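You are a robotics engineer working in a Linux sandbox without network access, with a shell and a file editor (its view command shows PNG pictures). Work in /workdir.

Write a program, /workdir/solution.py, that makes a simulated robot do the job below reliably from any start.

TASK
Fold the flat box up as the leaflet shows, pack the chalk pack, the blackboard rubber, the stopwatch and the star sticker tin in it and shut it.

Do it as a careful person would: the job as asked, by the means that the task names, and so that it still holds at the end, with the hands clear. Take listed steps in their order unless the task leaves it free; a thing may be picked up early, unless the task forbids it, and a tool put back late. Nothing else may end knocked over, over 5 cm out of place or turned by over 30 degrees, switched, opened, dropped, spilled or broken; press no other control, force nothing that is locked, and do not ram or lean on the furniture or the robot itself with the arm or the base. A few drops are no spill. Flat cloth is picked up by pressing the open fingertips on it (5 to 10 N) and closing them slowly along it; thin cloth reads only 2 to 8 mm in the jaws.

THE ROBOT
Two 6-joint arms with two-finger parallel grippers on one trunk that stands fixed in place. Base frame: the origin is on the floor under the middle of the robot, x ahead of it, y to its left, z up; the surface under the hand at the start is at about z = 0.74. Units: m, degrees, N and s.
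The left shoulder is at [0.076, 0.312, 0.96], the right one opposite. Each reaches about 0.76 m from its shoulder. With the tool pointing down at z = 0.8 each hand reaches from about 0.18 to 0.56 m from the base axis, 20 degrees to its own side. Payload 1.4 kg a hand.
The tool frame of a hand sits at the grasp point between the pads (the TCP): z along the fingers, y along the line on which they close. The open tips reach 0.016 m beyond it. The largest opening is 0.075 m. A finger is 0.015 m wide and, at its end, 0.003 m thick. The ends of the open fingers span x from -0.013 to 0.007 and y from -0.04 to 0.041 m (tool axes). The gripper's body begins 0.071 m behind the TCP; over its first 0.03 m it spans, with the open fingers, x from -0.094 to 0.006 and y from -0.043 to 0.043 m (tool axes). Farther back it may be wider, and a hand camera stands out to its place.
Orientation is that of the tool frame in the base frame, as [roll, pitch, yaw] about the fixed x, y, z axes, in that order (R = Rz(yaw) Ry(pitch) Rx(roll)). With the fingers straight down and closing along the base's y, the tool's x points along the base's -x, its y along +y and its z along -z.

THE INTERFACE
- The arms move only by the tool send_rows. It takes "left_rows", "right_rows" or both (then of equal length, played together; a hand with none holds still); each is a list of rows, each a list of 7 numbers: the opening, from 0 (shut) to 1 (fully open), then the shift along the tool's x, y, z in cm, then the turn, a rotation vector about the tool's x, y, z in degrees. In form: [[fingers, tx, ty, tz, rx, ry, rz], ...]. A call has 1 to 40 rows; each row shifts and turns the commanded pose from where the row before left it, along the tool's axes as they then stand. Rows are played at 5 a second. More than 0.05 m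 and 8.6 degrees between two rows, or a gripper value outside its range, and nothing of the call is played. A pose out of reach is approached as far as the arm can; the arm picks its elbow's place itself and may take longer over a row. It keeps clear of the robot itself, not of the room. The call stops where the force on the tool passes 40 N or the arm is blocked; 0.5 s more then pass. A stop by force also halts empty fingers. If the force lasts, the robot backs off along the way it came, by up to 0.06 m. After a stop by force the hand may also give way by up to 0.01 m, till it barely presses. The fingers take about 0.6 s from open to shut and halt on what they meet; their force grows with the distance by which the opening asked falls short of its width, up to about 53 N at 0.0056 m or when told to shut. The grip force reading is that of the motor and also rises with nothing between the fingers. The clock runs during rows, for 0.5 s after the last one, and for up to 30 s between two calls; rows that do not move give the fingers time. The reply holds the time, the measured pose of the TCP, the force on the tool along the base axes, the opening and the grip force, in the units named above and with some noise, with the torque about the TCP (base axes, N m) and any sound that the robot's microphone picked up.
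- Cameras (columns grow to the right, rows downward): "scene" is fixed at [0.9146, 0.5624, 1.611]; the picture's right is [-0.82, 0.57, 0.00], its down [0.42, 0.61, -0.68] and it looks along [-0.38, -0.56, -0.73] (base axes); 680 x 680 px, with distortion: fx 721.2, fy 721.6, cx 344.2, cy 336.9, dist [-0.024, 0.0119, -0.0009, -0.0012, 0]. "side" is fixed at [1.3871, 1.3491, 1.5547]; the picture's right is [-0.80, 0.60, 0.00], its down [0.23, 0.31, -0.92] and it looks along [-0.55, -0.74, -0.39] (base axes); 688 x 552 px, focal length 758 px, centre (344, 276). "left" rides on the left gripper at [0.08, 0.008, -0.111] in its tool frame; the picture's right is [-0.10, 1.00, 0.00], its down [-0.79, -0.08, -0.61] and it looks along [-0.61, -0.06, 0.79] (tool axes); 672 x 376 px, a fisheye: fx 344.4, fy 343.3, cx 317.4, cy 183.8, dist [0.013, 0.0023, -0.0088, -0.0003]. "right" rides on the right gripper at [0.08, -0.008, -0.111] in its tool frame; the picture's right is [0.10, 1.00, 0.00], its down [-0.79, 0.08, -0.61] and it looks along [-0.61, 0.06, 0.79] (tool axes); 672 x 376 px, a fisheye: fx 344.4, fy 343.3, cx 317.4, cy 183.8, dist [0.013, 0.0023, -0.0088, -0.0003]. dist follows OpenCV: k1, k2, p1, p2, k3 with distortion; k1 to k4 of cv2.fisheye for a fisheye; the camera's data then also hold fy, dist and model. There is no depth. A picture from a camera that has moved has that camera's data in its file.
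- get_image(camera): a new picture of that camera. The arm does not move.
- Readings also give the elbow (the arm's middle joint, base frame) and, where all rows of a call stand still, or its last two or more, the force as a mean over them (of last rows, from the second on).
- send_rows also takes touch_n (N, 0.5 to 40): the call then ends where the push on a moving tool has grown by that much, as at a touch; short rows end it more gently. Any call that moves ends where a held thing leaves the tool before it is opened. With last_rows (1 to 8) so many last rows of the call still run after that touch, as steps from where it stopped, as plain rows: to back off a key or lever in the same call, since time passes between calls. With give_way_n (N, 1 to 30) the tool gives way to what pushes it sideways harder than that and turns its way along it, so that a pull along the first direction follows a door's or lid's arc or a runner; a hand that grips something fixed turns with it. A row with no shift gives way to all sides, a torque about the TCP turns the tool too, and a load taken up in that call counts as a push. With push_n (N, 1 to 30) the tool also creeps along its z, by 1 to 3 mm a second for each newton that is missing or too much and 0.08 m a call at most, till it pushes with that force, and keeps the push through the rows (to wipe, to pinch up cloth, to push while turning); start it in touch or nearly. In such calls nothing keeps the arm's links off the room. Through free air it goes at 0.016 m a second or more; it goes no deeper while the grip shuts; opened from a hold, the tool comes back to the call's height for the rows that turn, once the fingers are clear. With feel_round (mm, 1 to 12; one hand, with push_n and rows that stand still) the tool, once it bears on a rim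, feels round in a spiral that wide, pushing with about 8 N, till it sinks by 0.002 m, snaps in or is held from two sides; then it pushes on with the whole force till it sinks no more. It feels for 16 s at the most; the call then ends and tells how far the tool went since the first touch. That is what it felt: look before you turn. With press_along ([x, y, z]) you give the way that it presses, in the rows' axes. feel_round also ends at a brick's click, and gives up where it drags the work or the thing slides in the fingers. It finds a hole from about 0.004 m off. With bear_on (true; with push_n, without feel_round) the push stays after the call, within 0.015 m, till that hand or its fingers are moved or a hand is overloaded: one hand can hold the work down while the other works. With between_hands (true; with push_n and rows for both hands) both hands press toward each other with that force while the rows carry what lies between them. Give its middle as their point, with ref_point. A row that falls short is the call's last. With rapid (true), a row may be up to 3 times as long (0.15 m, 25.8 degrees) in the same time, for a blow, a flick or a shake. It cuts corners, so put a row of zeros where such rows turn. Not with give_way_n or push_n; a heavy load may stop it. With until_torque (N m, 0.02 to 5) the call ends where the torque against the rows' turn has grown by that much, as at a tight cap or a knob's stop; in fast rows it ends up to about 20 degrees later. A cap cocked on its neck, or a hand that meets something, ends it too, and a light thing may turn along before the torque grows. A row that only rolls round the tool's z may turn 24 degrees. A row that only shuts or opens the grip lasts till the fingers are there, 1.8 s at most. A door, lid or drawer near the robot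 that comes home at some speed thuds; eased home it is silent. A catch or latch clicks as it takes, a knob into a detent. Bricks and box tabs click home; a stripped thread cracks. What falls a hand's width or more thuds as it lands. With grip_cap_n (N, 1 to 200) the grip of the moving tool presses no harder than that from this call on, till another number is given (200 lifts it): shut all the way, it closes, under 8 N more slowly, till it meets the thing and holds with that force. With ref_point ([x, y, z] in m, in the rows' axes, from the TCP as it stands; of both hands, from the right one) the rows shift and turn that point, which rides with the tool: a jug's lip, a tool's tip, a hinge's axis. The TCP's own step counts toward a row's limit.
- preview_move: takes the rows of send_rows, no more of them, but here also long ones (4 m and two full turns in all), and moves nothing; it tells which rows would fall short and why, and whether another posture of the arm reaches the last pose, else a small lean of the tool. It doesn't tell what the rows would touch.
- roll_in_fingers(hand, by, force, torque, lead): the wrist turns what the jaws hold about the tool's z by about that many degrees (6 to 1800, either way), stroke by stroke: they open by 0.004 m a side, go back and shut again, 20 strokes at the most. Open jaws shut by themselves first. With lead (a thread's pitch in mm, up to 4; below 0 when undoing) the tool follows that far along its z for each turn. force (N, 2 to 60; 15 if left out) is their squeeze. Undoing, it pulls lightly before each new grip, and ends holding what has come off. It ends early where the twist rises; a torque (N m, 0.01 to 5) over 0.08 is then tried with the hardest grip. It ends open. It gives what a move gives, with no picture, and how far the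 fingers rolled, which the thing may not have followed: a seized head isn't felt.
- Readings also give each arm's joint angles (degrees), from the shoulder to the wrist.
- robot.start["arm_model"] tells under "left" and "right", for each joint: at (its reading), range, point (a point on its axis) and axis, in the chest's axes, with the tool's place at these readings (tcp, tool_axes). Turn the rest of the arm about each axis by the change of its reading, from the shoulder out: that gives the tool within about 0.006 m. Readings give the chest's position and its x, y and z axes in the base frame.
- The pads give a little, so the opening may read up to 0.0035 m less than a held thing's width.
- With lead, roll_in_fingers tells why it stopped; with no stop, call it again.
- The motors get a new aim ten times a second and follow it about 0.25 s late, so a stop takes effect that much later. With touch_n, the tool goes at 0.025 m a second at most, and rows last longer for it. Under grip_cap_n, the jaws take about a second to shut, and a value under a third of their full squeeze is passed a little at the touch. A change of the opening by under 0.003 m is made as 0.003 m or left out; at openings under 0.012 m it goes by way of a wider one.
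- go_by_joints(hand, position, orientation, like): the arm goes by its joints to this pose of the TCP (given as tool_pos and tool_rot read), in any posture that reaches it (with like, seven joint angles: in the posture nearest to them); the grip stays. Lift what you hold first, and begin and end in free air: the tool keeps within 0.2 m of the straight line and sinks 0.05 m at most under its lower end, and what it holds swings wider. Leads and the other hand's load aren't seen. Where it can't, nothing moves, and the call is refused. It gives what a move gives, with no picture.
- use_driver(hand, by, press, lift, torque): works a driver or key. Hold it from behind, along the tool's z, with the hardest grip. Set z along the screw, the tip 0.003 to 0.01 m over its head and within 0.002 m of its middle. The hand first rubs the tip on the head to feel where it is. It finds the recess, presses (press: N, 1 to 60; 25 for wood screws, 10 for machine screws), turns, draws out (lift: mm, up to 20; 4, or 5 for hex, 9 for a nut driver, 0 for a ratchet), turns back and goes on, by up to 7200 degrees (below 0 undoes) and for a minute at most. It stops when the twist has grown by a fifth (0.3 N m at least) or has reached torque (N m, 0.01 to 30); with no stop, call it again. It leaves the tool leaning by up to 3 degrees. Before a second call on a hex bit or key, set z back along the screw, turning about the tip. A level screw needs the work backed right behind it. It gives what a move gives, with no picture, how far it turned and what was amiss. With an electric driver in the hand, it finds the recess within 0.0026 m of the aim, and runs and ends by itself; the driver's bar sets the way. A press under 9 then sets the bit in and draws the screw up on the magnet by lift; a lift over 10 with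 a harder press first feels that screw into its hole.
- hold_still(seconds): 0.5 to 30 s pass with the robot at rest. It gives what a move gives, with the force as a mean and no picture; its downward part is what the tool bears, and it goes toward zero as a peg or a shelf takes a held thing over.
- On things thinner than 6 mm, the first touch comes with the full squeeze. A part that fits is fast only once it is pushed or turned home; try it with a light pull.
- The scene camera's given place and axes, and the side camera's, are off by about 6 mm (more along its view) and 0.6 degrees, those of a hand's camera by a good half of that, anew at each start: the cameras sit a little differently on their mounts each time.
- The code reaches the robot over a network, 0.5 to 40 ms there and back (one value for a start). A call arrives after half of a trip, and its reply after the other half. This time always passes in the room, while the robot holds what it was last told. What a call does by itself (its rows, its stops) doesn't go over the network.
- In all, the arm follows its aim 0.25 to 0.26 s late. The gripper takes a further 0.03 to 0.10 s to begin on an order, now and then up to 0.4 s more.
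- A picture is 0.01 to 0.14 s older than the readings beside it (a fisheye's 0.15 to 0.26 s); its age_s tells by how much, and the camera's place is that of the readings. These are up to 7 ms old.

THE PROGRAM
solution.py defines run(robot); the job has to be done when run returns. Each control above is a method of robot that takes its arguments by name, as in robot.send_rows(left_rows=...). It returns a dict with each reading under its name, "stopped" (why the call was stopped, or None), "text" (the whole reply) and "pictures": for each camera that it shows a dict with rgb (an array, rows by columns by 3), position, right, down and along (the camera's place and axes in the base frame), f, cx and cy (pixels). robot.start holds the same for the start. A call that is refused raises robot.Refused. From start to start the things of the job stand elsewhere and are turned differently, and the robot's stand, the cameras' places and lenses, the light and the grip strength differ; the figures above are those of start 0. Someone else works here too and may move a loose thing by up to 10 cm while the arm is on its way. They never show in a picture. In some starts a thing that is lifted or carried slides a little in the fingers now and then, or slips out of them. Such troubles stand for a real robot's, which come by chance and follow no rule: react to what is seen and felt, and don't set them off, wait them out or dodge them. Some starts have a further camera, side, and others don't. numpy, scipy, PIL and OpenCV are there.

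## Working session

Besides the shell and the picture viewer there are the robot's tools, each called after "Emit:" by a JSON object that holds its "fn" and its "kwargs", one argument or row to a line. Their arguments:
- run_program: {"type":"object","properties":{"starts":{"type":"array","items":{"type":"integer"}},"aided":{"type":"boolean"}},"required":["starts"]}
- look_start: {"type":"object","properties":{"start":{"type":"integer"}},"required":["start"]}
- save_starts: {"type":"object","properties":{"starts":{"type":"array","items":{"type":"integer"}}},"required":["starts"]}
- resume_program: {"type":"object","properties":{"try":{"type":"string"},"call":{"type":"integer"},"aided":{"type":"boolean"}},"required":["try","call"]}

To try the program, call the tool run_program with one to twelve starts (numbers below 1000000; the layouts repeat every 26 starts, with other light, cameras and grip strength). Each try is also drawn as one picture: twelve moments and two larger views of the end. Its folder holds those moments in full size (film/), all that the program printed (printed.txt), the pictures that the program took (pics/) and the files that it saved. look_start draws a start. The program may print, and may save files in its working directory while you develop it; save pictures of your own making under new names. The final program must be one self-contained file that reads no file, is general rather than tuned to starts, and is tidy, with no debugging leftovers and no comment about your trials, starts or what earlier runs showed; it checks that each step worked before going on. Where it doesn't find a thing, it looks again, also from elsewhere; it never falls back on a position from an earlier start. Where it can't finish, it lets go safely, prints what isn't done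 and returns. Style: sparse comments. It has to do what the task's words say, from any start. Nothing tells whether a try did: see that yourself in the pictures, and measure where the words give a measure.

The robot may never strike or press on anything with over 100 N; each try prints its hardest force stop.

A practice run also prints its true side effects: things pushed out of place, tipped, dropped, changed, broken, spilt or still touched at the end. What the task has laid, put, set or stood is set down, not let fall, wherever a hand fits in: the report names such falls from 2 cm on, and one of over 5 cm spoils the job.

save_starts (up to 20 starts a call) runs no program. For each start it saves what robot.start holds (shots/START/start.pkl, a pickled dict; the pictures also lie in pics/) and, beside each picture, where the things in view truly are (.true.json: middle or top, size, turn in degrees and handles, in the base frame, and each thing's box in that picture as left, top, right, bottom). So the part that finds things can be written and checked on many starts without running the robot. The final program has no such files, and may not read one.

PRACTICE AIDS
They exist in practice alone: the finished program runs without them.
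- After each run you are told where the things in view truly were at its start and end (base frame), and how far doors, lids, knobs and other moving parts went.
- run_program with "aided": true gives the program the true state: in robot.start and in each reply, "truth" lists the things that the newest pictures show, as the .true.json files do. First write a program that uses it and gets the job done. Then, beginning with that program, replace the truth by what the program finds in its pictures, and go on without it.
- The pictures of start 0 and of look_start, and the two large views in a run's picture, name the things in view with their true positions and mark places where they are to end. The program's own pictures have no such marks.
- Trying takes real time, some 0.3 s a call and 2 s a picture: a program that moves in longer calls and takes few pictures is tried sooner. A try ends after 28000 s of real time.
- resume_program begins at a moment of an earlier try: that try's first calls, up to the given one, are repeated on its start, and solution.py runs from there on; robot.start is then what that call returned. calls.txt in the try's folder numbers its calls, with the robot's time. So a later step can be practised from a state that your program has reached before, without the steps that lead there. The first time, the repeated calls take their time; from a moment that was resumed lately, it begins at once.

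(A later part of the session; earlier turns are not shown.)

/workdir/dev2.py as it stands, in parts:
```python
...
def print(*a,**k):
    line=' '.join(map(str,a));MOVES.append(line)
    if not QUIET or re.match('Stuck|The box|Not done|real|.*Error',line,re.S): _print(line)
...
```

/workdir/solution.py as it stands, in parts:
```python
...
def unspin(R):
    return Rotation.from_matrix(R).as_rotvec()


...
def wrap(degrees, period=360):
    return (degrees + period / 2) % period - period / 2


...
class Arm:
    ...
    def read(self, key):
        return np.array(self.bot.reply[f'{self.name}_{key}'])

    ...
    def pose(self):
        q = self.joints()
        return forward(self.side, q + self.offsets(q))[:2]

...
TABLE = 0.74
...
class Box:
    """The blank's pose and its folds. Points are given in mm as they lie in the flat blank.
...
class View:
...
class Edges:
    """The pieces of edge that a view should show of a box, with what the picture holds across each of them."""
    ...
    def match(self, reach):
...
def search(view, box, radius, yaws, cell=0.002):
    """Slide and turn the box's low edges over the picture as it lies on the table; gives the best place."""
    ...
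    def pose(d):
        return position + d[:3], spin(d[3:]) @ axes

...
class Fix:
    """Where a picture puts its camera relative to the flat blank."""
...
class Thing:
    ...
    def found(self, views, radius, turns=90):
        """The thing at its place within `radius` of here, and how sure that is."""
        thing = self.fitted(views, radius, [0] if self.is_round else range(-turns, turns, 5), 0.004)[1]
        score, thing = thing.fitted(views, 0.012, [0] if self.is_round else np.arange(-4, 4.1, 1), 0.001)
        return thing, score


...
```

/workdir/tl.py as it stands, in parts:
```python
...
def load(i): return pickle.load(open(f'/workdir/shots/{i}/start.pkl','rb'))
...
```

Emit:
{"fn": "run_program", "kwargs": {
  "starts": [110,111,112,113,114,115,116,117],
  "aided": false
}}

```text
start 110: the program ran to its end; ended at 1629 s after 1212 calls; force stops 0; side effects: none; picture: runs/103_start110/film.png
truly, at the start (base frame, m): flat box middle [0.339, -0.198, 0.741], turned -73.0 degrees; chalk pack middle [0.557, 0.215, 0.754], turned -90.0 degrees; flat box inside top [0.341, -0.198, 0.743], turned -73.0 degrees; blackboard rubber middle [0.464, 0.218, 0.754], turned -97.0 degrees; stopwatch middle [0.551, 0.102, 0.753], turned -83.0 degrees; star sticker tin middle [0.456, 0.109, 0.753], turned -108.0 degrees; flat box left side middle [0.302, -0.078, 0.741], turned to 0.0 degrees (shut 90.0, open 0.0); flat box left front ear middle [0.194, -0.111, 0.741], turned to 0.0 degrees (shut 90.0, open 0.0); flat box front wall middle [0.233, -0.231, 0.741], turned to 0.0 degrees (shut 90.0, open 0.0); flat box left back ear middle [0.408, -0.045, 0.741], turned to 0.0 degrees (shut 90.0, open 0.0); flat box wall top middle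 [0.206, -0.24, 0.741], turned to -0.0 degrees (shut 90.0, open 0.0); flat box inner wall middle [0.18, -0.248, 0.741], turned to -0.0 degrees (shut 90.0, open 0.0); flat box back wall middle [0.445, -0.165, 0.741], turned to 0.0 degrees (shut 90.0, open 0.0); flat box left lid wing middle [0.515, -0.022, 0.741], turned to 0.0 degrees (shut 90.0, open 0.0); folded sports shirt middle [0.533, 0.783, 0.775], turned -89.0 degrees; flat box right side middle [0.376, -0.319, 0.741], turned to 0.0 degrees (shut 90.0, open 0.0)
truly, at the end (base frame, m): flat box middle [0.338, -0.091, 0.741], turned -116.0 degrees; chalk pack middle [0.332, -0.039, 0.753], turned 64.0 degrees; flat box inside top [0.34, -0.091, 0.743], turned -116.0 degrees; blackboard rubber middle [0.385, -0.077, 0.753], turned 64.0 degrees; stopwatch middle [0.294, -0.129, 0.752], turned -129.0 degrees; star sticker tin middle [0.347, -0.154, 0.752], turned -171.0 degrees; flat box right back ear middle [0.38, -0.194, 0.766], turned to 90.0 degrees (shut 90.0, open 0.0); flat box right side middle [0.293, -0.182, 0.766], turned to 90.0 degrees (shut 90.0, open 0.0); flat box right lid wing middle [0.297, -0.179, 0.768], turned to 87.9 degrees (shut 90.0, open 0.0); flat box back wall middle [0.415, -0.129, 0.766], turned to 90.5 degrees (shut 90.0, open 0.0); flat box lid middle [0.342, -0.093, 0.787], turned to 92.2 degrees (shut 90.0, open 0.0); flat box right front ear middle [0.231, -0.118, 0.766], turned to 89.6 degrees (shut 90.0, open 0.0); desk things tray middle [0.502, 0.176, 0.746], turned -92.0 degrees; flat box wall top middle [0.263, -0.054, 0.791], turned to 83.3 degrees (shut 90.0, open 0.0); flat box lid flap middle [0.274, -0.059, 0.763], turned to 103.3 degrees (shut 90.0, open 0.0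); flat box inner wall middle [0.267, -0.055, 0.767], turned to 95.8 degrees (shut 90.0, open 0.0)
truly, parts that move: flat box left side turns from 90 (shut) to 0 (open) degrees: 0 at the start, 0 to 160.5 on the way, 90.1 at the end; flat box left front ear turns from 90 (shut) to 0 (open) degrees: 0 at the start, -77.6 to 139.1 on the way, 89.6 at the end; flat box front wall turns from 90 (shut) to 0 (open) degrees: 0 at the start, -1.4 to 90.6 on the way, 89.5 at the end; flat box left back ear turns from 90 (shut) to 0 (open) degrees: 0 at the start, -77.5 to 152.4 on the way, 90 at the end; flat box wall top turns from 90 (shut) to 0 (open) degrees: -0 at the start, -0.1 to 98.5 on the way, 83.3 at the end; flat box inner wall turns from 90 (shut) to 0 (open) degrees: -0 at the start, -0 to 112.3 on the way, 95.8 at the end; flat box back wall turns from 90 (shut) to 0 (open) degrees: 0 at the start, -3.9 to 90.5 on the way, 90.5 at the end; flat box left lid wing turns from 90 (shut) to 0 (open) degrees: 0 at the start, 0 to 118.3 on the way, 87.9 at the end
The box is folded, packed and shut.

start 111: the program ran to its end; ended at 417 s after 254 calls; force stops 0; side effects: none; picture: runs/103_start111/film.png
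truly, at the start (base frame, m): flat box middle [0.325, -0.154, 0.741], turned -119.0 degrees; chalk pack middle [0.546, 0.146, 0.754], turned 80.0 degrees; flat box inside top [0.326, -0.154, 0.743], turned -119.0 degrees; blackboard rubber middle [0.637, 0.126, 0.754], turned 73.0 degrees; stopwatch middle [0.571, 0.256, 0.753], turned 87.0 degrees; star sticker tin middle [0.663, 0.233, 0.753], turned 62.0 degrees; flat box front wall middle [0.227, -0.1, 0.741], turned to -0.0 degrees (shut 90.0, open 0.0); flat box wall top middle [0.203, -0.087, 0.741], turned to -0.0 degrees (shut 90.0, open 0.0); flat box inner wall middle [0.179, -0.073, 0.741], turned to -0.0 degrees (shut 90.0, open 0.0); flat box left front ear middle [0.287, 0.011, 0.741], turned to -0.0 degrees (shut 90.0, open 0.0); flat box left side middle [0.385, -0.043, 0.741], turned to 0.0 degrees (shut 90.0, open 0.0); flat box right front ear middle [0.165, -0.21, 0.741], turned to -0.0 degrees (shut 90.0, open 0.0); flat box right side middle [0.264, -0.264, 0.741], turned to 0.0 degrees (shut 90.0, open 0.0); desk things tray middle [0.604, 0.185, 0.746], turned 77.0 degrees; flat box back wall middle [0.422, -0.207, 0.741], turned to -0.0 degrees (shut 90.0, open 0.0); flat box left back ear middle [0.482, -0.097, 0.741], turned to 0.0 degrees (shut 90.0, open 0.0)
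truly, at the end (base frame, m): flat box middle [0.325, -0.154, 0.741], turned -119.0 degrees; chalk pack middle [0.546, 0.146, 0.754], turned 80.0 degrees; flat box inside top [0.326, -0.154, 0.743], turned -119.0 degrees; blackboard rubber middle [0.637, 0.126, 0.754], turned 73.0 degrees; stopwatch middle [0.571, 0.256, 0.753], turned 87.0 degrees; star sticker tin middle [0.663, 0.233, 0.753], turned 62.0 degrees; flat box right back ear middle [0.361, -0.317, 0.741], turned to 0.0 degrees (shut 90.0, open 0.0); flat box right lid wing middle [0.462, -0.362, 0.741], turned to 0.0 degrees (shut 90.0, open 0.0); flat box right side middle [0.264, -0.264, 0.741], turned to 0.0 degrees (shut 90.0, open 0.0); flat box back wall middle [0.422, -0.207, 0.741], turned to -0.0 degrees (shut 90.0, open 0.0); flat box lid middle [0.515, -0.258, 0.741], turned to 0.0 degrees (shut 90.0, open 0.0); flat box right front ear middle [0.165, -0.21, 0.741], turned to -0.0 degrees (shut 90.0, open 0.0); flat box lid flap middle [0.604, -0.307, 0.741], turned to 0.0 degrees (shut 90.0, open 0.0); flat box front wall middle [0.227, -0.1, 0.741], turned to -0.0 degrees (shut 90.0, open 0.0); desk things tray middle [0.604, 0.185, 0.746], turned 77.0 degrees; flat box left lid wing middle [0.574, -0.158, 0.741], turned to 0.0 degrees (shut 90.0, open 0.0)
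truly, parts that move: flat box front wall turns from 90 (shut) to 0 (open) degrees: -0 at the start, -0 to -0 on the way, -0 at the end; flat box wall top turns from 90 (shut) to 0 (open) degrees: -0 at the start, -0 to -0 on the way, -0 at the end; flat box inner wall turns from 90 (shut) to 0 (open) degrees: -0 at the start, -0 to -0 on the way, -0 at the end; flat box left front ear turns from 90 (shut) to 0 (open) degrees: -0 at the start, -0 to -0 on the way, -0 at the end; flat box left side turns from 90 (shut) to 0 (open) degrees: 0 at the start, 0 to 0 on the way, 0 at the end; flat box right front ear turns from 90 (shut) to 0 (open) degrees: -0 at the start, -0 to -0 on the way, -0 at the end; flat box right side turns from 90 (shut) to 0 (open) degrees: 0 at the start, 0 to 0 on the way, 0 at the end; flat box back wall turns from 90 (shut) to 0 (open) degrees: -0 at the start, -0 to -0 on the way, -0 at the end
Stuck at: the cameras could not be squared with the flat box. Not done: finding the flat box, folding its walls, folding its lid, packing it, shutting it.

start 112: the program ran to its end; ended at 1481 s after 1054 calls; force stops 0; side effects: none; picture: runs/103_start112/film.png
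truly, at the start (base frame, m): flat box middle [0.318, -0.169, 0.741], turned -133.0 degrees; chalk pack middle [0.497, 0.194, 0.754], turned 40.0 degrees; flat box inside top [0.32, -0.17, 0.743], turned -133.0 degrees; blackboard rubber middle [0.554, 0.121, 0.754], turned 33.0 degrees; stopwatch middle [0.587, 0.263, 0.753], turned 47.0 degrees; star sticker tin middle [0.643, 0.186, 0.753], turned 22.0 degrees; flat box front wall middle [0.236, -0.094, 0.741], turned to -0.0 degrees (shut 90.0, open 0.0); flat box wall top middle [0.216, -0.075, 0.741], turned to -0.0 degrees (shut 90.0, open 0.0); flat box inner wall middle [0.196, -0.056, 0.741], turned to -0.0 degrees (shut 90.0, open 0.0); flat box left front ear middle [0.321, 0.0, 0.741], turned to -0.0 degrees (shut 90.0, open 0.0); flat box left side middle [0.404, -0.076, 0.741], turned to 0.0 degrees (shut 90.0, open 0.0); flat box right front ear middle [0.15, -0.186, 0.741], turned to -0.0 degrees (shut 90.0, open 0.0); flat box right side middle [0.233, -0.262, 0.741], turned to 0.0 degrees (shut 90.0, open 0.0); flat box back wall middle [0.4, -0.244, 0.741], turned to -0.0 degrees (shut 90.0, open 0.0); flat box left back ear middle [0.485, -0.151, 0.741], turned to 0.0 degrees (shut 90.0, open 0.0); flat box right back ear middle [0.315, -0.337, 0.741], turned to 0.0 degrees (shut 90.0, open 0.0)
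truly, at the end (base frame, m): flat box middle [0.337, -0.094, 0.741], turned -120.0 degrees; chalk pack middle [0.332, -0.042, 0.753], turned 61.0 degrees; flat box inside top [0.338, -0.094, 0.743], turned -120.0 degrees; blackboard rubber middle [0.39, -0.072, 0.753], turned -119.0 degrees; stopwatch middle [0.291, -0.12, 0.752], turned -16.0 degrees; star sticker tin middle [0.342, -0.152, 0.752], turned -55.0 degrees; flat box right back ear middle [0.372, -0.199, 0.766], turned to 90.0 degrees (shut 90.0, open 0.0); flat box right side middle [0.286, -0.182, 0.766], turned to 90.0 degrees (shut 90.0, open 0.0); flat box right lid wing middle [0.29, -0.18, 0.768], turned to 87.9 degrees (shut 90.0, open 0.0); flat box back wall middle [0.412, -0.137, 0.766], turned to 90.5 degrees (shut 90.0, open 0.0); flat box lid middle [0.341, -0.096, 0.787], turned to 92.2 degrees (shut 90.0, open 0.0); flat box right front ear middle [0.228, -0.115, 0.766], turned to 89.6 degrees (shut 90.0, open 0.0); desk things tray middle [0.567, 0.187, 0.746], turned 37.0 degrees; leaflet middle [0.711, -0.422, 0.873], turned -117.0 degrees; flat box wall top middle [0.264, -0.052, 0.791], turned to 82.0 degrees (shut 90.0, open 0.0); flat box lid flap middle [0.275, -0.058, 0.763], turned to 103.2 degrees (shut 90.0, open 0.0)
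truly, parts that move: flat box front wall turns from 90 (shut) to 0 (open) degrees: -0 at the start, -0.8 to 90.5 on the way, 89.5 at the end; flat box wall top turns from 90 (shut) to 0 (open) degrees: -0 at the start, -0.1 to 98.3 on the way, 82 at the end; flat box inner wall turns from 90 (shut) to 0 (open) degrees: -0 at the start, -0 to 110.5 on the way, 97.1 at the end; flat box left front ear turns from 90 (shut) to 0 (open) degrees: -0 at the start, -77.5 to 139.2 on the way, 89.6 at the end; flat box left side turns from 90 (shut) to 0 (open) degrees: 0 at the start, 0 to 160.5 on the way, 90 at the end; flat box right front ear turns from 90 (shut) to 0 (open) degrees: -0 at the start, -69.5 to 139.6 on the way, 89.6 at the end; flat box right side turns from 90 (shut) to 0 (open) degrees: 0 at the start, 0 to 158 on the way, 90 at the end; flat box back wall turns from 90 (shut) to 0 (open) degrees: -0 at the start, -6.3 to 90.5 on the way, 90.5 at the end
The box is folded, packed and shut.

start 113: the program ran to its end; ended at 1846 s after 1349 calls; force stops 0; side effects: none; picture: runs/103_start113/film.png
truly, at the start (base frame, m): flat box middle [0.369, -0.242, 0.741], turned -133.0 degrees; chalk pack middle [0.542, 0.071, 0.754], turned 49.0 degrees; flat box inside top [0.371, -0.243, 0.743], turned -133.0 degrees; blackboard rubber middle [0.611, 0.008, 0.754], turned 42.0 degrees; stopwatch middle [0.62, 0.154, 0.753], turned 56.0 degrees; star sticker tin middle [0.687, 0.087, 0.753], turned 31.0 degrees; flat box front wall middle [0.288, -0.166, 0.741], turned to -0.0 degrees (shut 90.0, open 0.0); flat box wall top middle [0.267, -0.147, 0.741], turned to -0.0 degrees (shut 90.0, open 0.0); flat box inner wall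 middle [0.247, -0.129, 0.741], turned to -0.0 degrees (shut 90.0, open 0.0); flat box right front ear middle [0.201, -0.258, 0.741], turned to -0.0 degrees (shut 90.0, open 0.0); flat box left front ear middle [0.372, -0.073, 0.741], turned to -0.0 degrees (shut 90.0, open 0.0); flat box right side middle [0.284, -0.335, 0.741], turned to 0.0 degrees (shut 90.0, open 0.0); flat box left side middle [0.455, -0.149, 0.741], turned to 0.0 degrees (shut 90.0, open 0.0); flat box back wall middle [0.451, -0.317, 0.741], turned to -0.0 degrees (shut 90.0, open 0.0); flat box right back ear middle [0.365, -0.409, 0.741], turned to 0.0 degrees (shut 90.0, open 0.0); flat box left back ear middle [0.536, -0.224, 0.741], turned to 0.0 degrees (shut 90.0, open 0.0)
truly, at the end (base frame, m): flat box middle [0.35, -0.091, 0.741], turned -117.0 degrees; chalk pack middle [0.342, -0.043, 0.753], turned -117.0 degrees; flat box inside top [0.352, -0.092, 0.743], turned -117.0 degrees; blackboard rubber middle [0.398, -0.064, 0.753], turned -116.0 degrees; stopwatch middle [0.297, -0.128, 0.752], turned 151.0 degrees; star sticker tin middle [0.357, -0.153, 0.752], turned 24.0 degrees; flat box right back ear middle [0.391, -0.195, 0.766], turned to 90.0 degrees (shut 90.0, open 0.0); flat box right side middle [0.304, -0.182, 0.766], turned to 90.1 degrees (shut 90.0, open 0.0); flat box right lid wing middle [0.308, -0.179, 0.768], turned to 87.9 degrees (shut 90.0, open 0.0); flat box back wall middle [0.427, -0.13, 0.766], turned to 90.5 degrees (shut 90.0, open 0.0); flat box lid middle [0.354, -0.093, 0.787], turned to 92.2 degrees (shut 90.0, open 0.0); flat box right front ear middle [0.243, -0.118, 0.766], turned to 89.6 degrees (shut 90.0, open 0.0); flat box wall top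 middle [0.276, -0.053, 0.791], turned to 81.0 degrees (shut 90.0, open 0.0); flat box lid flap middle [0.287, -0.059, 0.763], turned to 103.3 degrees (shut 90.0, open 0.0); flat box left back ear middle [0.458, -0.063, 0.766], turned to 90.0 degrees (shut 90.0, open 0.0); flat box inner wall middle [0.279, -0.055, 0.767], turned to 98.1 degrees (shut 90.0, open 0.0)
truly, parts that move: flat box front wall turns from 90 (shut) to 0 (open) degrees: -0 at the start, -0.5 to 90.7 on the way, 89.5 at the end; flat box wall top turns from 90 (shut) to 0 (open) degrees: -0 at the start, -0.1 to 98.5 on the way, 81 at the end; flat box inner wall turns from 90 (shut) to 0 (open) degrees: -0 at the start, -0 to 110.1 on the way, 98.1 at the end; flat box right front ear turns from 90 (shut) to 0 (open) degrees: -0 at the start, -33.7 to 139.4 on the way, 89.6 at the end; flat box left front ear turns from 90 (shut) to 0 (open) degrees: -0 at the start, -78.9 to 139.9 on the way, 89.6 at the end; flat box right side turns from 90 (shut) to 0 (open) degrees: 0 at the start, 0 to 148 on the way, 90.1 at the end; flat box left side turns from 90 (shut) to 0 (open) degrees: 0 at the start, 0 to 160.9 on the way, 90.1 at the end; flat box back wall turns from 90 (shut) to 0 (open) degrees: -0 at the start, -2.1 to 90.5 on the way, 90.5 at the end
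The box is folded, packed and shut.

start 114: the program ran to its end; ended at 1563 s after 1139 calls; force stops 0; side effects: none; picture: runs/103_start114/film.png
truly, at the start (base frame, m): flat box middle [0.467, -0.224, 0.741], turned -127.0 degrees; chalk pack middle [0.533, 0.155, 0.754], turned -134.0 degrees; flat box inside top [0.469, -0.225, 0.743], turned -127.0 degrees; blackboard rubber middle [0.468, 0.222, 0.754], turned -141.0 degrees; stopwatch middle [0.45, 0.077, 0.753], turned -127.0 degrees; star sticker tin middle [0.387, 0.148, 0.753], turned -152.0 degrees; flat box inner wall middle [0.335, -0.123, 0.741], turned to -0.0 degrees (shut 90.0, open 0.0); flat box wall top middle [0.356, -0.139, 0.741], turned to -0.0 degrees (shut 90.0, open 0.0); flat box front wall middle [0.379, -0.156, 0.741], turned to -0.0 degrees (shut 90.0, open 0.0); desk things tray middle [0.462, 0.155, 0.746], turned -137.0 degrees; flat box right front ear middle [0.301, -0.256, 0.741], turned to -0.0 degrees (shut 90.0, open 0.0); flat box left front ear middle [0.454, -0.055, 0.741], turned to -0.0 degrees (shut 90.0, open 0.0); flat box right side middle [0.391, -0.324, 0.741], turned to 0.0 degrees (shut 90.0, open 0.0); flat box left side middle [0.544, -0.123, 0.741], turned to 0.0 degrees (shut 90.0, open 0.0); flat box back wall middle [0.556, -0.291, 0.741], turned to -0.0 degrees (shut 90.0, open 0.0); flat box right back ear middle [0.479, -0.391, 0.741], turned to 0.0 degrees (shut 90.0, open 0.0)
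truly, at the end (base frame, m): flat box middle [0.334, -0.094, 0.741], turned -119.0 degrees; chalk pack middle [0.327, -0.045, 0.753], turned 61.0 degrees; flat box inside top [0.336, -0.094, 0.743], turned -119.0 degrees; blackboard rubber middle [0.381, -0.08, 0.753], turned 62.0 degrees; stopwatch middle [0.287, -0.124, 0.752], turned -47.0 degrees; star sticker tin middle [0.338, -0.156, 0.752], turned 105.0 degrees; flat box right back ear middle [0.371, -0.199, 0.766], turned to 90.0 degrees (shut 90.0, open 0.0); flat box right side middle [0.285, -0.182, 0.766], turned to 90.0 degrees (shut 90.0, open 0.0); flat box right lid wing middle [0.288, -0.18, 0.768], turned to 87.9 degrees (shut 90.0, open 0.0); flat box back wall middle [0.41, -0.136, 0.766], turned to 90.5 degrees (shut 90.0, open 0.0); desk things tray middle [0.465, 0.158, 0.746], turned -137.0 degrees; flat box lid middle [0.338, -0.096, 0.787], turned to 92.2 degrees (shut 90.0, open 0.0); flat box right front ear middle [0.226, -0.116, 0.766], turned to 89.6 degrees (shut 90.0, open 0.0); flat box wall top middle [0.261, -0.053, 0.791], turned to 83.6 degrees (shut 90.0, open 0.0); flat box lid flap middle [0.272, -0.059, 0.763], turned to 103.3 degrees (shut 90.0, open 0.0); flat box left back ear middle [0.443, -0.07, 0.766], turned to 90.2 degrees (shut 90.0, open 0.0)
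truly, parts that move: flat box inner wall turns from 90 (shut) to 0 (open) degrees: -0 at the start, -0 to 110.5 on the way, 95.5 at the end; flat box wall top turns from 90 (shut) to 0 (open) degrees: -0 at the start, -0.1 to 98.5 on the way, 83.6 at the end; flat box front wall turns from 90 (shut) to 0 (open) degrees: -0 at the start, -0.5 to 90.6 on the way, 89.4 at the end; flat box right front ear turns from 90 (shut) to 0 (open) degrees: -0 at the start, -59.3 to 139.4 on the way, 89.6 at the end; flat box left front ear turns from 90 (shut) to 0 (open) degrees: -0 at the start, -77 to 139.9 on the way, 89.6 at the end; flat box right side turns from 90 (shut) to 0 (open) degrees: 0 at the start, 0 to 154.9 on the way, 90 at the end; flat box left side turns from 90 (shut) to 0 (open) degrees: 0 at the start, 0 to 160.3 on the way, 90 at the end; flat box back wall turns from 90 (shut) to 0 (open) degrees: -0 at the start, -0.9 to 90.5 on the way, 90.5 at the end
The box is folded, packed and shut.

start 115: the program ran to its end; ended at 1540 s after 1129 calls; force stops 0; side effects: none; picture: runs/103_start115/film.png
truly, at the start (base frame, m): flat box middle [0.403, -0.168, 0.741], turned -105.0 degrees; chalk pack middle [0.559, 0.065, 0.754], turned -176.0 degrees; flat box inside top [0.404, -0.168, 0.743], turned -105.0 degrees; blackboard rubber middle [0.554, 0.158, 0.754], turned 177.0 degrees; stopwatch middle [0.445, 0.061, 0.753], turned -169.0 degrees; star sticker tin middle [0.444, 0.156, 0.753], turned 166.0 degrees; flat box front wall middle [0.295, -0.139, 0.741], turned to -0.0 degrees (shut 90.0, open 0.0); flat box wall top middle [0.268, -0.132, 0.741], turned to -0.0 degrees (shut 90.0, open 0.0); flat box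 inner wall middle [0.242, -0.125, 0.741], turned to -0.0 degrees (shut 90.0, open 0.0); flat box left front ear middle [0.327, -0.017, 0.741], turned to -0.0 degrees (shut 90.0, open 0.0); flat box left side middle [0.436, -0.046, 0.741], turned to 0.0 degrees (shut 90.0, open 0.0); flat box right front ear middle [0.262, -0.26, 0.741], turned to -0.0 degrees (shut 90.0, open 0.0); flat box right side middle [0.37, -0.29, 0.741], turned to 0.0 degrees (shut 90.0, open 0.0); flat box back wall middle [0.51, -0.197, 0.741], turned to -0.0 degrees (shut 90.0, open 0.0); flat box left back ear middle [0.542, -0.075, 0.741], turned to 0.0 degrees (shut 90.0, open 0.0); flat box right back ear middle [0.477, -0.318, 0.741], turned to 0.0 degrees (shut 90.0, open 0.0)
truly, at the end (base frame, m): flat box middle [0.321, -0.106, 0.741], turned -108.0 degrees; chalk pack middle [0.306, -0.054, 0.753], turned 72.0 degrees; flat box inside top [0.322, -0.106, 0.743], turned -108.0 degrees; blackboard rubber middle [0.362, -0.084, 0.753], turned 73.0 degrees; stopwatch middle [0.28, -0.141, 0.752], turned -14.0 degrees; star sticker tin middle [0.337, -0.162, 0.752], turned 136.0 degrees; flat box right back ear middle [0.377, -0.201, 0.766], turned to 90.0 degrees (shut 90.0, open 0.0); flat box right side middle [0.29, -0.202, 0.766], turned to 90.3 degrees (shut 90.0, open 0.0); flat box right lid wing middle [0.293, -0.199, 0.768], turned to 87.9 degrees (shut 90.0, open 0.0); flat box back wall middle [0.403, -0.132, 0.766], turned to 90.5 degrees (shut 90.0, open 0.0); flat box right front ear middle [0.219, -0.149, 0.766], turned to 89.6 degrees (shut 90.0, open 0.0); flat box lid middle [0.325, -0.107, 0.787], turned to 92.2 degrees (shut 90.0, open 0.0); flat box wall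 top middle [0.241, -0.08, 0.791], turned to 81.3 degrees (shut 90.0, open 0.0); flat box lid flap middle [0.253, -0.084, 0.763], turned to 103.3 degrees (shut 90.0, open 0.0); flat box inner wall middle [0.245, -0.081, 0.767], turned to 97.7 degrees (shut 90.0, open 0.0); flat box front wall middle [0.238, -0.079, 0.766], turned to 89.5 degrees (shut 90.0, open 0.0)
truly, parts that move: flat box front wall turns from 90 (shut) to 0 (open) degrees: -0 at the start, -1 to 90.6 on the way, 89.5 at the end; flat box wall top turns from 90 (shut) to 0 (open) degrees: -0 at the start, -0.1 to 98.5 on the way, 81.3 at the end; flat box inner wall turns from 90 (shut) to 0 (open) degrees: -0 at the start, -0.1 to 110.1 on the way, 97.7 at the end; flat box left front ear turns from 90 (shut) to 0 (open) degrees: -0 at the start, -77.1 to 139.9 on the way, 89.6 at the end; flat box left side turns from 90 (shut) to 0 (open) degrees: 0 at the start, 0 to 160.4 on the way, 90.1 at the end; flat box right front ear turns from 90 (shut) to 0 (open) degrees: -0 at the start, -40.3 to 139.1 on the way, 89.6 at the end; flat box right side turns from 90 (shut) to 0 (open) degrees: 0 at the start, 0 to 149.6 on the way, 90.3 at the end; flat box back wall turns from 90 (shut) to 0 (open) degrees: -0 at the start, -0.4 to 90.5 on the way, 90.5 at the end
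The box is folded, packed and shut.

start 116: the program ran to its end; ended at 1564 s after 1137 calls; force stops 1, the hardest at 40 N; side effects: none; picture: runs/103_start116/film.png
truly, at the start (base frame, m): flat box middle [0.389, -0.186, 0.741], turned -129.0 degrees; chalk pack middle [0.658, 0.177, 0.754], turned -30.0 degrees; flat box inside top [0.391, -0.187, 0.743], turned -129.0 degrees; blackboard rubber middle [0.609, 0.098, 0.754], turned -37.0 degrees; stopwatch middle [0.754, 0.117, 0.753], turned -23.0 degrees; star sticker tin middle [0.701, 0.038, 0.753], turned -48.0 degrees; flat box front wall middle [0.303, -0.116, 0.741], turned to -0.0 degrees (shut 90.0, open 0.0); flat box wall top middle [0.281, -0.099, 0.741], turned to -0.0 degrees (shut 90.0, open 0.0); flat box inner wall middle [0.26, -0.081, 0.741], turned to -0.0 degrees (shut 90.0, open 0.0); flat box right front ear middle [0.223, -0.213, 0.741], turned to -0.0 degrees (shut 90.0, open 0.0); flat box right side middle [0.31, -0.284, 0.741], turned to 0.0 degrees (shut 90.0, open 0.0); flat box left front ear middle [0.381, -0.017, 0.741], turned to -0.0 degrees (shut 90.0, open 0.0); flat box left side middle [0.468, -0.088, 0.741], turned to 0.0 degrees (shut 90.0, open 0.0); flat box back wall middle [0.476, -0.256, 0.741], turned to -0.0 degrees (shut 90.0, open 0.0); flat box right back ear middle [0.396, -0.354, 0.741], turned to 0.0 degrees (shut 90.0, open 0.0); flat box left back ear middle [0.554, -0.157, 0.741], turned to 0.0 degrees (shut 90.0, open 0.0)
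truly, at the end (base frame, m): flat box middle [0.337, -0.109, 0.741], turned -120.0 degrees; chalk pack middle [0.331, -0.058, 0.753], turned -120.0 degrees; flat box inside top [0.339, -0.11, 0.743], turned -120.0 degrees; blackboard rubber middle [0.38, -0.101, 0.753], turned 60.0 degrees; stopwatch middle [0.288, -0.132, 0.752], turned -17.0 degrees; star sticker tin middle [0.342, -0.17, 0.752], turned -48.0 degrees; flat box right back ear middle [0.372, -0.215, 0.766], turned to 90.1 degrees (shut 90.0, open 0.0); flat box right side middle [0.286, -0.197, 0.766], turned to 89.9 degrees (shut 90.0, open 0.0); flat box right lid wing middle [0.29, -0.195, 0.768], turned to 87.9 degrees (shut 90.0, open 0.0); flat box back wall middle [0.412, -0.153, 0.766], turned to 90.5 degrees (shut 90.0, open 0.0); flat box lid middle [0.341, -0.112, 0.787], turned to 92.2 degrees (shut 90.0, open 0.0); flat box right front ear middle [0.229, -0.13, 0.766], turned to 89.6 degrees (shut 90.0, open 0.0); leaflet middle [0.669, -0.542, 0.873], turned -147.0 degrees; flat box wall top middle [0.265, -0.067, 0.791], turned to 82.5 degrees (shut 90.0, open 0.0); flat box lid flap middle [0.276, -0.074, 0.763], turned to 103.3 degrees (shut 90.0, open 0.0); flat box left back ear middle [0.446, -0.087, 0.766], turned to 90.0 degrees (shut 90.0, open 0.0)
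truly, parts that move: flat box front wall turns from 90 (shut) to 0 (open) degrees: -0 at the start, -1.4 to 90.6 on the way, 89.5 at the end; flat box wall top turns from 90 (shut) to 0 (open) degrees: -0 at the start, -0.1 to 98.3 on the way, 82.5 at the end; flat box inner wall turns from 90 (shut) to 0 (open) degrees: -0 at the start, -0 to 100.4 on the way, 96.6 at the end; flat box right front ear turns from 90 (shut) to 0 (open) degrees: -0 at the start, -54.8 to 139.7 on the way, 89.6 at the end; flat box right side turns from 90 (shut) to 0 (open) degrees: 0 at the start, 0 to 153.5 on the way, 89.9 at the end; flat box left front ear turns from 90 (shut) to 0 (open) degrees: -0 at the start, -77.7 to 138.9 on the way, 89.6 at the end; flat box left side turns from 90 (shut) to 0 (open) degrees: 0 at the start, 0 to 160.5 on the way, 90 at the end; flat box back wall turns from 90 (shut) to 0 (open) degrees: -0 at the start, -2.8 to 90.5 on the way, 90.5 at the end
The box is folded, packed and shut.

start 117: the program ran to its end; ended at 1595 s after 1220 calls; force stops 0; side effects: none; picture: runs/103_start117/film.png
truly, at the start (base frame, m): flat box middle [0.31, -0.124, 0.741], turned -147.0 degrees; chalk pack middle [0.627, 0.17, 0.754], turned 19.0 degrees; flat box inside top [0.31, -0.125, 0.743], turned -147.0 degrees; blackboard rubber middle [0.655, 0.081, 0.754], turned 12.0 degrees; stopwatch middle [0.736, 0.202, 0.753], turned 26.0 degrees; star sticker tin middle [0.761, 0.11, 0.753], turned 1.0 degrees; flat box left side middle [0.415, -0.054, 0.741], turned to 0.0 degrees (shut 90.0, open 0.0); flat box front wall middle [0.248, -0.03, 0.741], turned to -0.0 degrees (shut 90.0, open 0.0); flat box wall top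 middle [0.233, -0.007, 0.741], turned to -0.0 degrees (shut 90.0, open 0.0); flat box back wall middle [0.371, -0.217, 0.741], turned to -0.0 degrees (shut 90.0, open 0.0); flat box left front ear middle [0.353, 0.04, 0.741], turned to -0.0 degrees (shut 90.0, open 0.0); flat box inner wall middle [0.218, 0.016, 0.741], turned to -0.0 degrees (shut 90.0, open 0.0); flat box right side middle [0.204, -0.193, 0.741], turned to 0.0 degrees (shut 90.0, open 0.0); flat box left back ear middle [0.476, -0.147, 0.741], turned to 0.0 degrees (shut 90.0, open 0.0); flat box right front ear middle [0.142, -0.099, 0.741], turned to -0.0 degrees (shut 90.0, open 0.0); flat box right back ear middle [0.265, -0.285, 0.741], turned to 0.0 degrees (shut 90.0, open 0.0)
truly, at the end (base frame, m): flat box middle [0.346, -0.092, 0.741], turned -120.0 degrees; chalk pack middle [0.337, -0.043, 0.753], turned 60.0 degrees; flat box inside top [0.347, -0.093, 0.743], turned -120.0 degrees; blackboard rubber middle [0.399, -0.071, 0.753], turned 60.0 degrees; stopwatch middle [0.296, -0.116, 0.752], turned -12.0 degrees; star sticker tin middle [0.347, -0.149, 0.752], turned -89.0 degrees; flat box right back ear middle [0.381, -0.198, 0.766], turned to 90.1 degrees (shut 90.0, open 0.0); flat box right side middle [0.295, -0.18, 0.766], turned to 90.1 degrees (shut 90.0, open 0.0); flat box right lid wing middle [0.299, -0.178, 0.768], turned to 87.9 degrees (shut 90.0, open 0.0); flat box back wall middle [0.42, -0.135, 0.766], turned to 90.5 degrees (shut 90.0, open 0.0); flat box lid middle [0.35, -0.094, 0.787], turned to 92.2 degrees (shut 90.0, open 0.0); flat box right front ear middle [0.237, -0.113, 0.766], turned to 89.6 degrees (shut 90.0, open 0.0); leaflet middle [0.739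, -0.429, 0.873], turned -124.0 degrees; flat box left back ear middle [0.454, -0.07, 0.766], turned to 90.1 degrees (shut 90.0, open 0.0); flat box wall top middle [0.273, -0.05, 0.791], turned to 83.0 degrees (shut 90.0, open 0.0); flat box lid flap middle [0.284, -0.057, 0.763], turned to 103.3 degrees (shut 90.0, open 0.0)
truly, parts that move: flat box left side turns from 90 (shut) to 0 (open) degrees: 0 at the start, 0 to 160.2 on the way, 90.5 at the end; flat box front wall turns from 90 (shut) to 0 (open) degrees: -0 at the start, -2 to 90.7 on the way, 89.5 at the end; flat box wall top turns from 90 (shut) to 0 (open) degrees: -0 at the start, -0.1 to 98.5 on the way, 83 at the end; flat box back wall turns from 90 (shut) to 0 (open) degrees: -0 at the start, -1.2 to 90.5 on the way, 90.5 at the end; flat box left front ear turns from 90 (shut) to 0 (open) degrees: -0 at the start, -76.6 to 139.3 on the way, 89.6 at the end; flat box inner wall turns from 90 (shut) to 0 (open) degrees: -0 at the start, -0 to 100.8 on the way, 96.1 at the end; flat box right side turns from 90 (shut) to 0 (open) degrees: 0 at the start, 0 to 147.1 on the way, 90.1 at the end; flat box left back ear turns from 90 (shut) to 0 (open) degrees: 0 at the start, -76.5 to 153.2 on the way, 90.1 at the end
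The box is folded, packed and shut.
```

```bash
cd /workdir; ls runs/103_start111/pics | grep png | tr '\n' ' '; cat mos.py | head -20
```

```text
000_left.png 000_right.png 000_scene.png 000_side.png 005_scene.png 010_left.png 015_left.png 022_left.png 027_left.png 032_left.png 037_left.png 042_left.png 047_left.png 052_left.png 059_right.png 064_right.png 069_right.png 074_right.png 079_right.png 084_right.png 089_right.png 094_right.png 099_right.png 102_scene.png 107_scene.png 112_left.png 116_left.png 121_left.png 126_left.png 130_left.png 137_left.png 141_left.png 146_left.png 150_left.png 157_right.png 162_right.png 166_right.png 171_right.png 175_right.png 180_right.png 185_right.png 189_right.png 193_right.png 197_scene.png 202_scene.png 206_left.png 211_left.png 215_left.png 219_left.png 224_left.png 228_left.png 232_left.png 237_left.png 241_left.png 248_right.png 252_right.png 256_right.png 261_right.png 265_right.png 269_right.png 274_right.png 278_right.png 282_right.png 286_scene.png from fit0 import *
res=pickle.load(open('fit14.pkl','rb'));o,B=boxframe(truth(14))
acc=[]
for e,c,m in res:
    if e['cam']=='scene' or len(m['d'])<65: continue
    im=ortho(c,o+.0028*Z,B[:,1],-B[:,0],(-.215,.355),(-.17,.17),.0004).astype(np.float32)
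    bad=(im[...,0]<1.15*im[...,2])|(im.mean(2)<20)
    bad=cv2.dilate(cv2.morphologyEx(bad.astype(np.uint8),cv2.MORPH_OPEN,np.ones((15,15),np.uint8)),np.ones((15,15),np.uint8))>0
    im/=np.median(im[~bad])/120;im[bad]=np.nan;acc.append(im)
im=np.nan_to_num(np.nanmedian(acc,0));im=np.clip((im-120)*1.7+130,0,255).astype(np.uint8)[...,::-1].copy()
for y in range(-200,351,50): cv2.putText(im,str(y),(int((y+215)/.4)-10,12),0,.4,(0,0,255));cv2.line(im,(int((y+215)/.4),14),(int((y+215)/.4),30),(0,0,255))
for x in range(-150,151,50): cv2.putText(im,str(x),(2,int((x+170)/.4)+4),0,.4,(0,0,255));cv2.line(im,(32,int((x+170)/.4)),(46,int((x+170)/.4)),(0,0,255))
cv2.imwrite('v/a.png',im);np.save('v/mos.npy',im)
for i in range(26):
    t={}
    for c in('side','left','right','scene'):
        try: t.update(truth(i,c))
        except: pass
    if i%5==0: print(i,[(k[:9],v.get('size')) for k,v in t.items() if not k.startswith('flat box ')])
```

View /workdir/runs/103_start111/film.png

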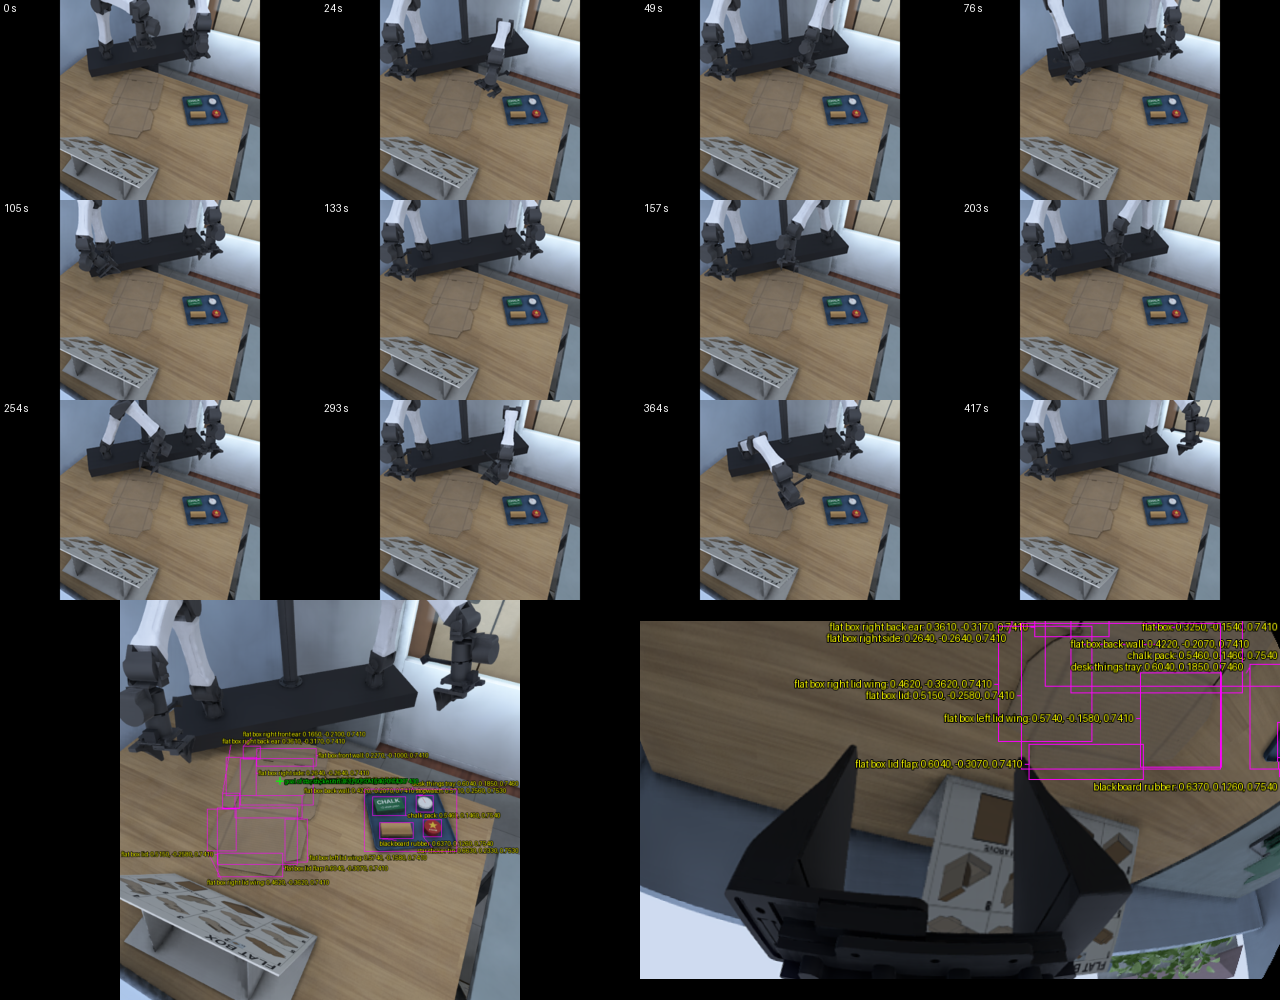

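```bash
cd /workdir && export OMP_NUM_THREADS=1 OPENBLAS_NUM_THREADS=1 && cat runs/103_start111/pics/010_left.json | head -c 900; echo; cat > sv1.py <<'E'
import sys,glob,json
exec(open('solution.py').read())
from PIL import Image
def pic(f):
    d=json.load(open(f[:-4]+'.json'));d['rgb']=np.array(Image.open(f).convert('RGB'));return d
if __name__=='__main__':
    run=sys.argv[1];fs=sorted(glob.glob(f'runs/{run}/pics/*.png'))
    sc=[f for f in fs if 'scene' in f]
    v=View(pic(sc[1]));s,box=search(v,Box([0.4,0,TABLE],0),0.36,range(0,360,2));print(s,box.origin,box.yaw)
    for f in fs[4:int(sys.argv[2])]:
        v=View(pic(f));fx=Fix(v,box);e=Edges(v,box)
        b=Box(v.pose[0]-(v.pose[1]@fx.axes.T)@fx.position,np.degrees(np.arctan2(*(v.pose[1]@fx.axes.T)[1::-1,0])))
        e=Edges(v,b).match(3)
        print(f[-14:],fx.good,e.found.sum(),e.seen.sum(),len(e.seen),np.round((b.origin-box.origin)*1000),round(wrap(b.yaw-box.yaw),1),np.round(1000*(v.pose[0]-fx.given[0])),np.round(np.degrees(unspin(v.pose[1]@fx.given[1].T)),1),np.median(v.rgb,(0,1)))
E
python sv1.py 103_start111 26
```

```text
{"position": [0.297, 0.0857, 1.0141], "right": [0.8408, 0.5397, -0.0426], "down": [0.3187, -0.4298, 0.8448], "along": [0.4376, -0.7238, -0.5335], "f": 344.4, "cx": 317.4, "cy": 183.8, "fy": 343.3, "dist": [0.013, 0.0023, -0.0088, -0.0003], "model": "fisheye", "age_s": 0.237}
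71.27577 [ 0.318 -0.162  0.74 ] 242
/005_scene.png True 226 263 281 [2. 4. 0.] -1.5 [-6. -9. -2.] [ 0.2 -0.2 -0.8] [131. 124. 106.]
s/010_left.png True 148 180 234 [ 18. -36.  -0.] -1.5 [ 19. -25.  -1.] [ 4.2  2.2 -1.6] [86. 82. 72.]
s/015_left.png True 126 154 214 [ 28. -38.   0.] -4.5 [ 42. -37.  -2.] [ 3.4  2.8 -4.7] [94. 88. 76.]
s/022_left.png True 161 176 281 [ -2. -28.  -0.] -1.5 [ 13. -23.  -3.] [ 4.8  2.  -1.7] [102.  93.  81.]
s/027_left.png True 89 90 134 [-24. -34.  -0.] -1.5 [ -6. -32. -19.] [ 5.3  0.6 -2. ] [107. 100.  86.]
s/032_left.png True 56 62 124 [ -6. -20.  -0.] -0.0 [  4. -19.  -4.] [ 4.6  1.4 -0.5] [87. 87. 82.]
s/037_left.png False 43 101 225 [-32. -14.  -0.] 3.0 [ -6.  -9. -12.] [-0.  -2.8  1.1] [72. 66. 60.]
s/042_left.png False 64 120 197 [ 28. -30.  -0.] 1.5 [  8.  -6. -57.] [-0.7 -6.7 -0.1] [77. 73. 66.]
s/047_left.png True 129 150 170 [ 50. -32.  -0.] 3.0 [ 43. -35. -12.] [5.5 2.4 2.5] [100.  92.  81.]
s/052_left.png True 134 147 174 [20. -6. -0.] -0.0 [ 18. -13.  -4.] [ 3.3  3.3 -0.5] [118. 106.  95.]
/059_right.png False 2 2 281 [4. 8. 0.] 3.0 [-15.  -0. -10.] [-0.9 -4.   0.1] [95. 89. 79.]
/064_right.png False 4 4 227 [32. 30. -0.] -7.5 [23. 24.  8.] [-3.9  3.2  0.6] [105.  98.  86.]
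/069_right.png False 6 6 119 [ 6. 32.  0.] -3.0 [-15.   6.  18.] [-0.4 -3.8 -0.2] [89. 89. 84.]
/074_right.png False 9 13 131 [28. 38. -0.] -1.5 [ 11.  14. -21.] [ 0.5 -0.6 -0. ] [48. 55. 64.]
/079_right.png False 9 9 172 [12. 16. -0.] -1.5 [0. 1. 1.] [ 0.7 -0.2 -0.7] [116. 110.  97.]
/084_right.png False 22 40 200 [14.  4. -0.] 1.5 [  7. -22.   4.] [1.8 0.8 2.6] [99. 92. 80.]
/089_right.png False 0 0 281 [ 50. -10.   0.] -9.0 [ 0. -0.  0.] [ 0.  0. -0.] [74. 71. 64.]
/094_right.png False 11 12 171 [16. 30.  0.] -1.5 [0. 0. 0.] [0. 0. 0.] [91. 87. 76.]
/099_right.png False 3 5 216 [18. -0.  0.] -3.0 [-2.  1. -0.] [ 0.5  0.3 -1.6] [96. 91. 81.]
/102_scene.png True 222 267 281 [2. 4. 0.] -1.5 [  2.  -6. -18.] [ 0.   0.7 -0.7] [131. 123. 105.]
/107_scene.png True 225 267 281 [2. 4. 0.] -1.5 [  2.  -6. -18.] [ 0.   0.7 -0.7] [131. 123. 105.]
s/112_left.png True 58 89 175 [-12.  -6.   0.] 3.0 [ 25. -28.  -0.] [5.  2.5 2.9] [88. 81. 71.]
```

```bash
cd /workdir && python - <<'E'
from PIL import Image
fs=['010_left','037_left','059_right','079_right','089_right','094_right']
im=Image.new('RGB',(1344,376*3))
for i,f in enumerate(fs): im.paste(Image.open(f'runs/103_start111/pics/{f}.png'),(672*(i%2),376*(i//2)))
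im.save('v/a.png')
E
```

```text
(no output)
```

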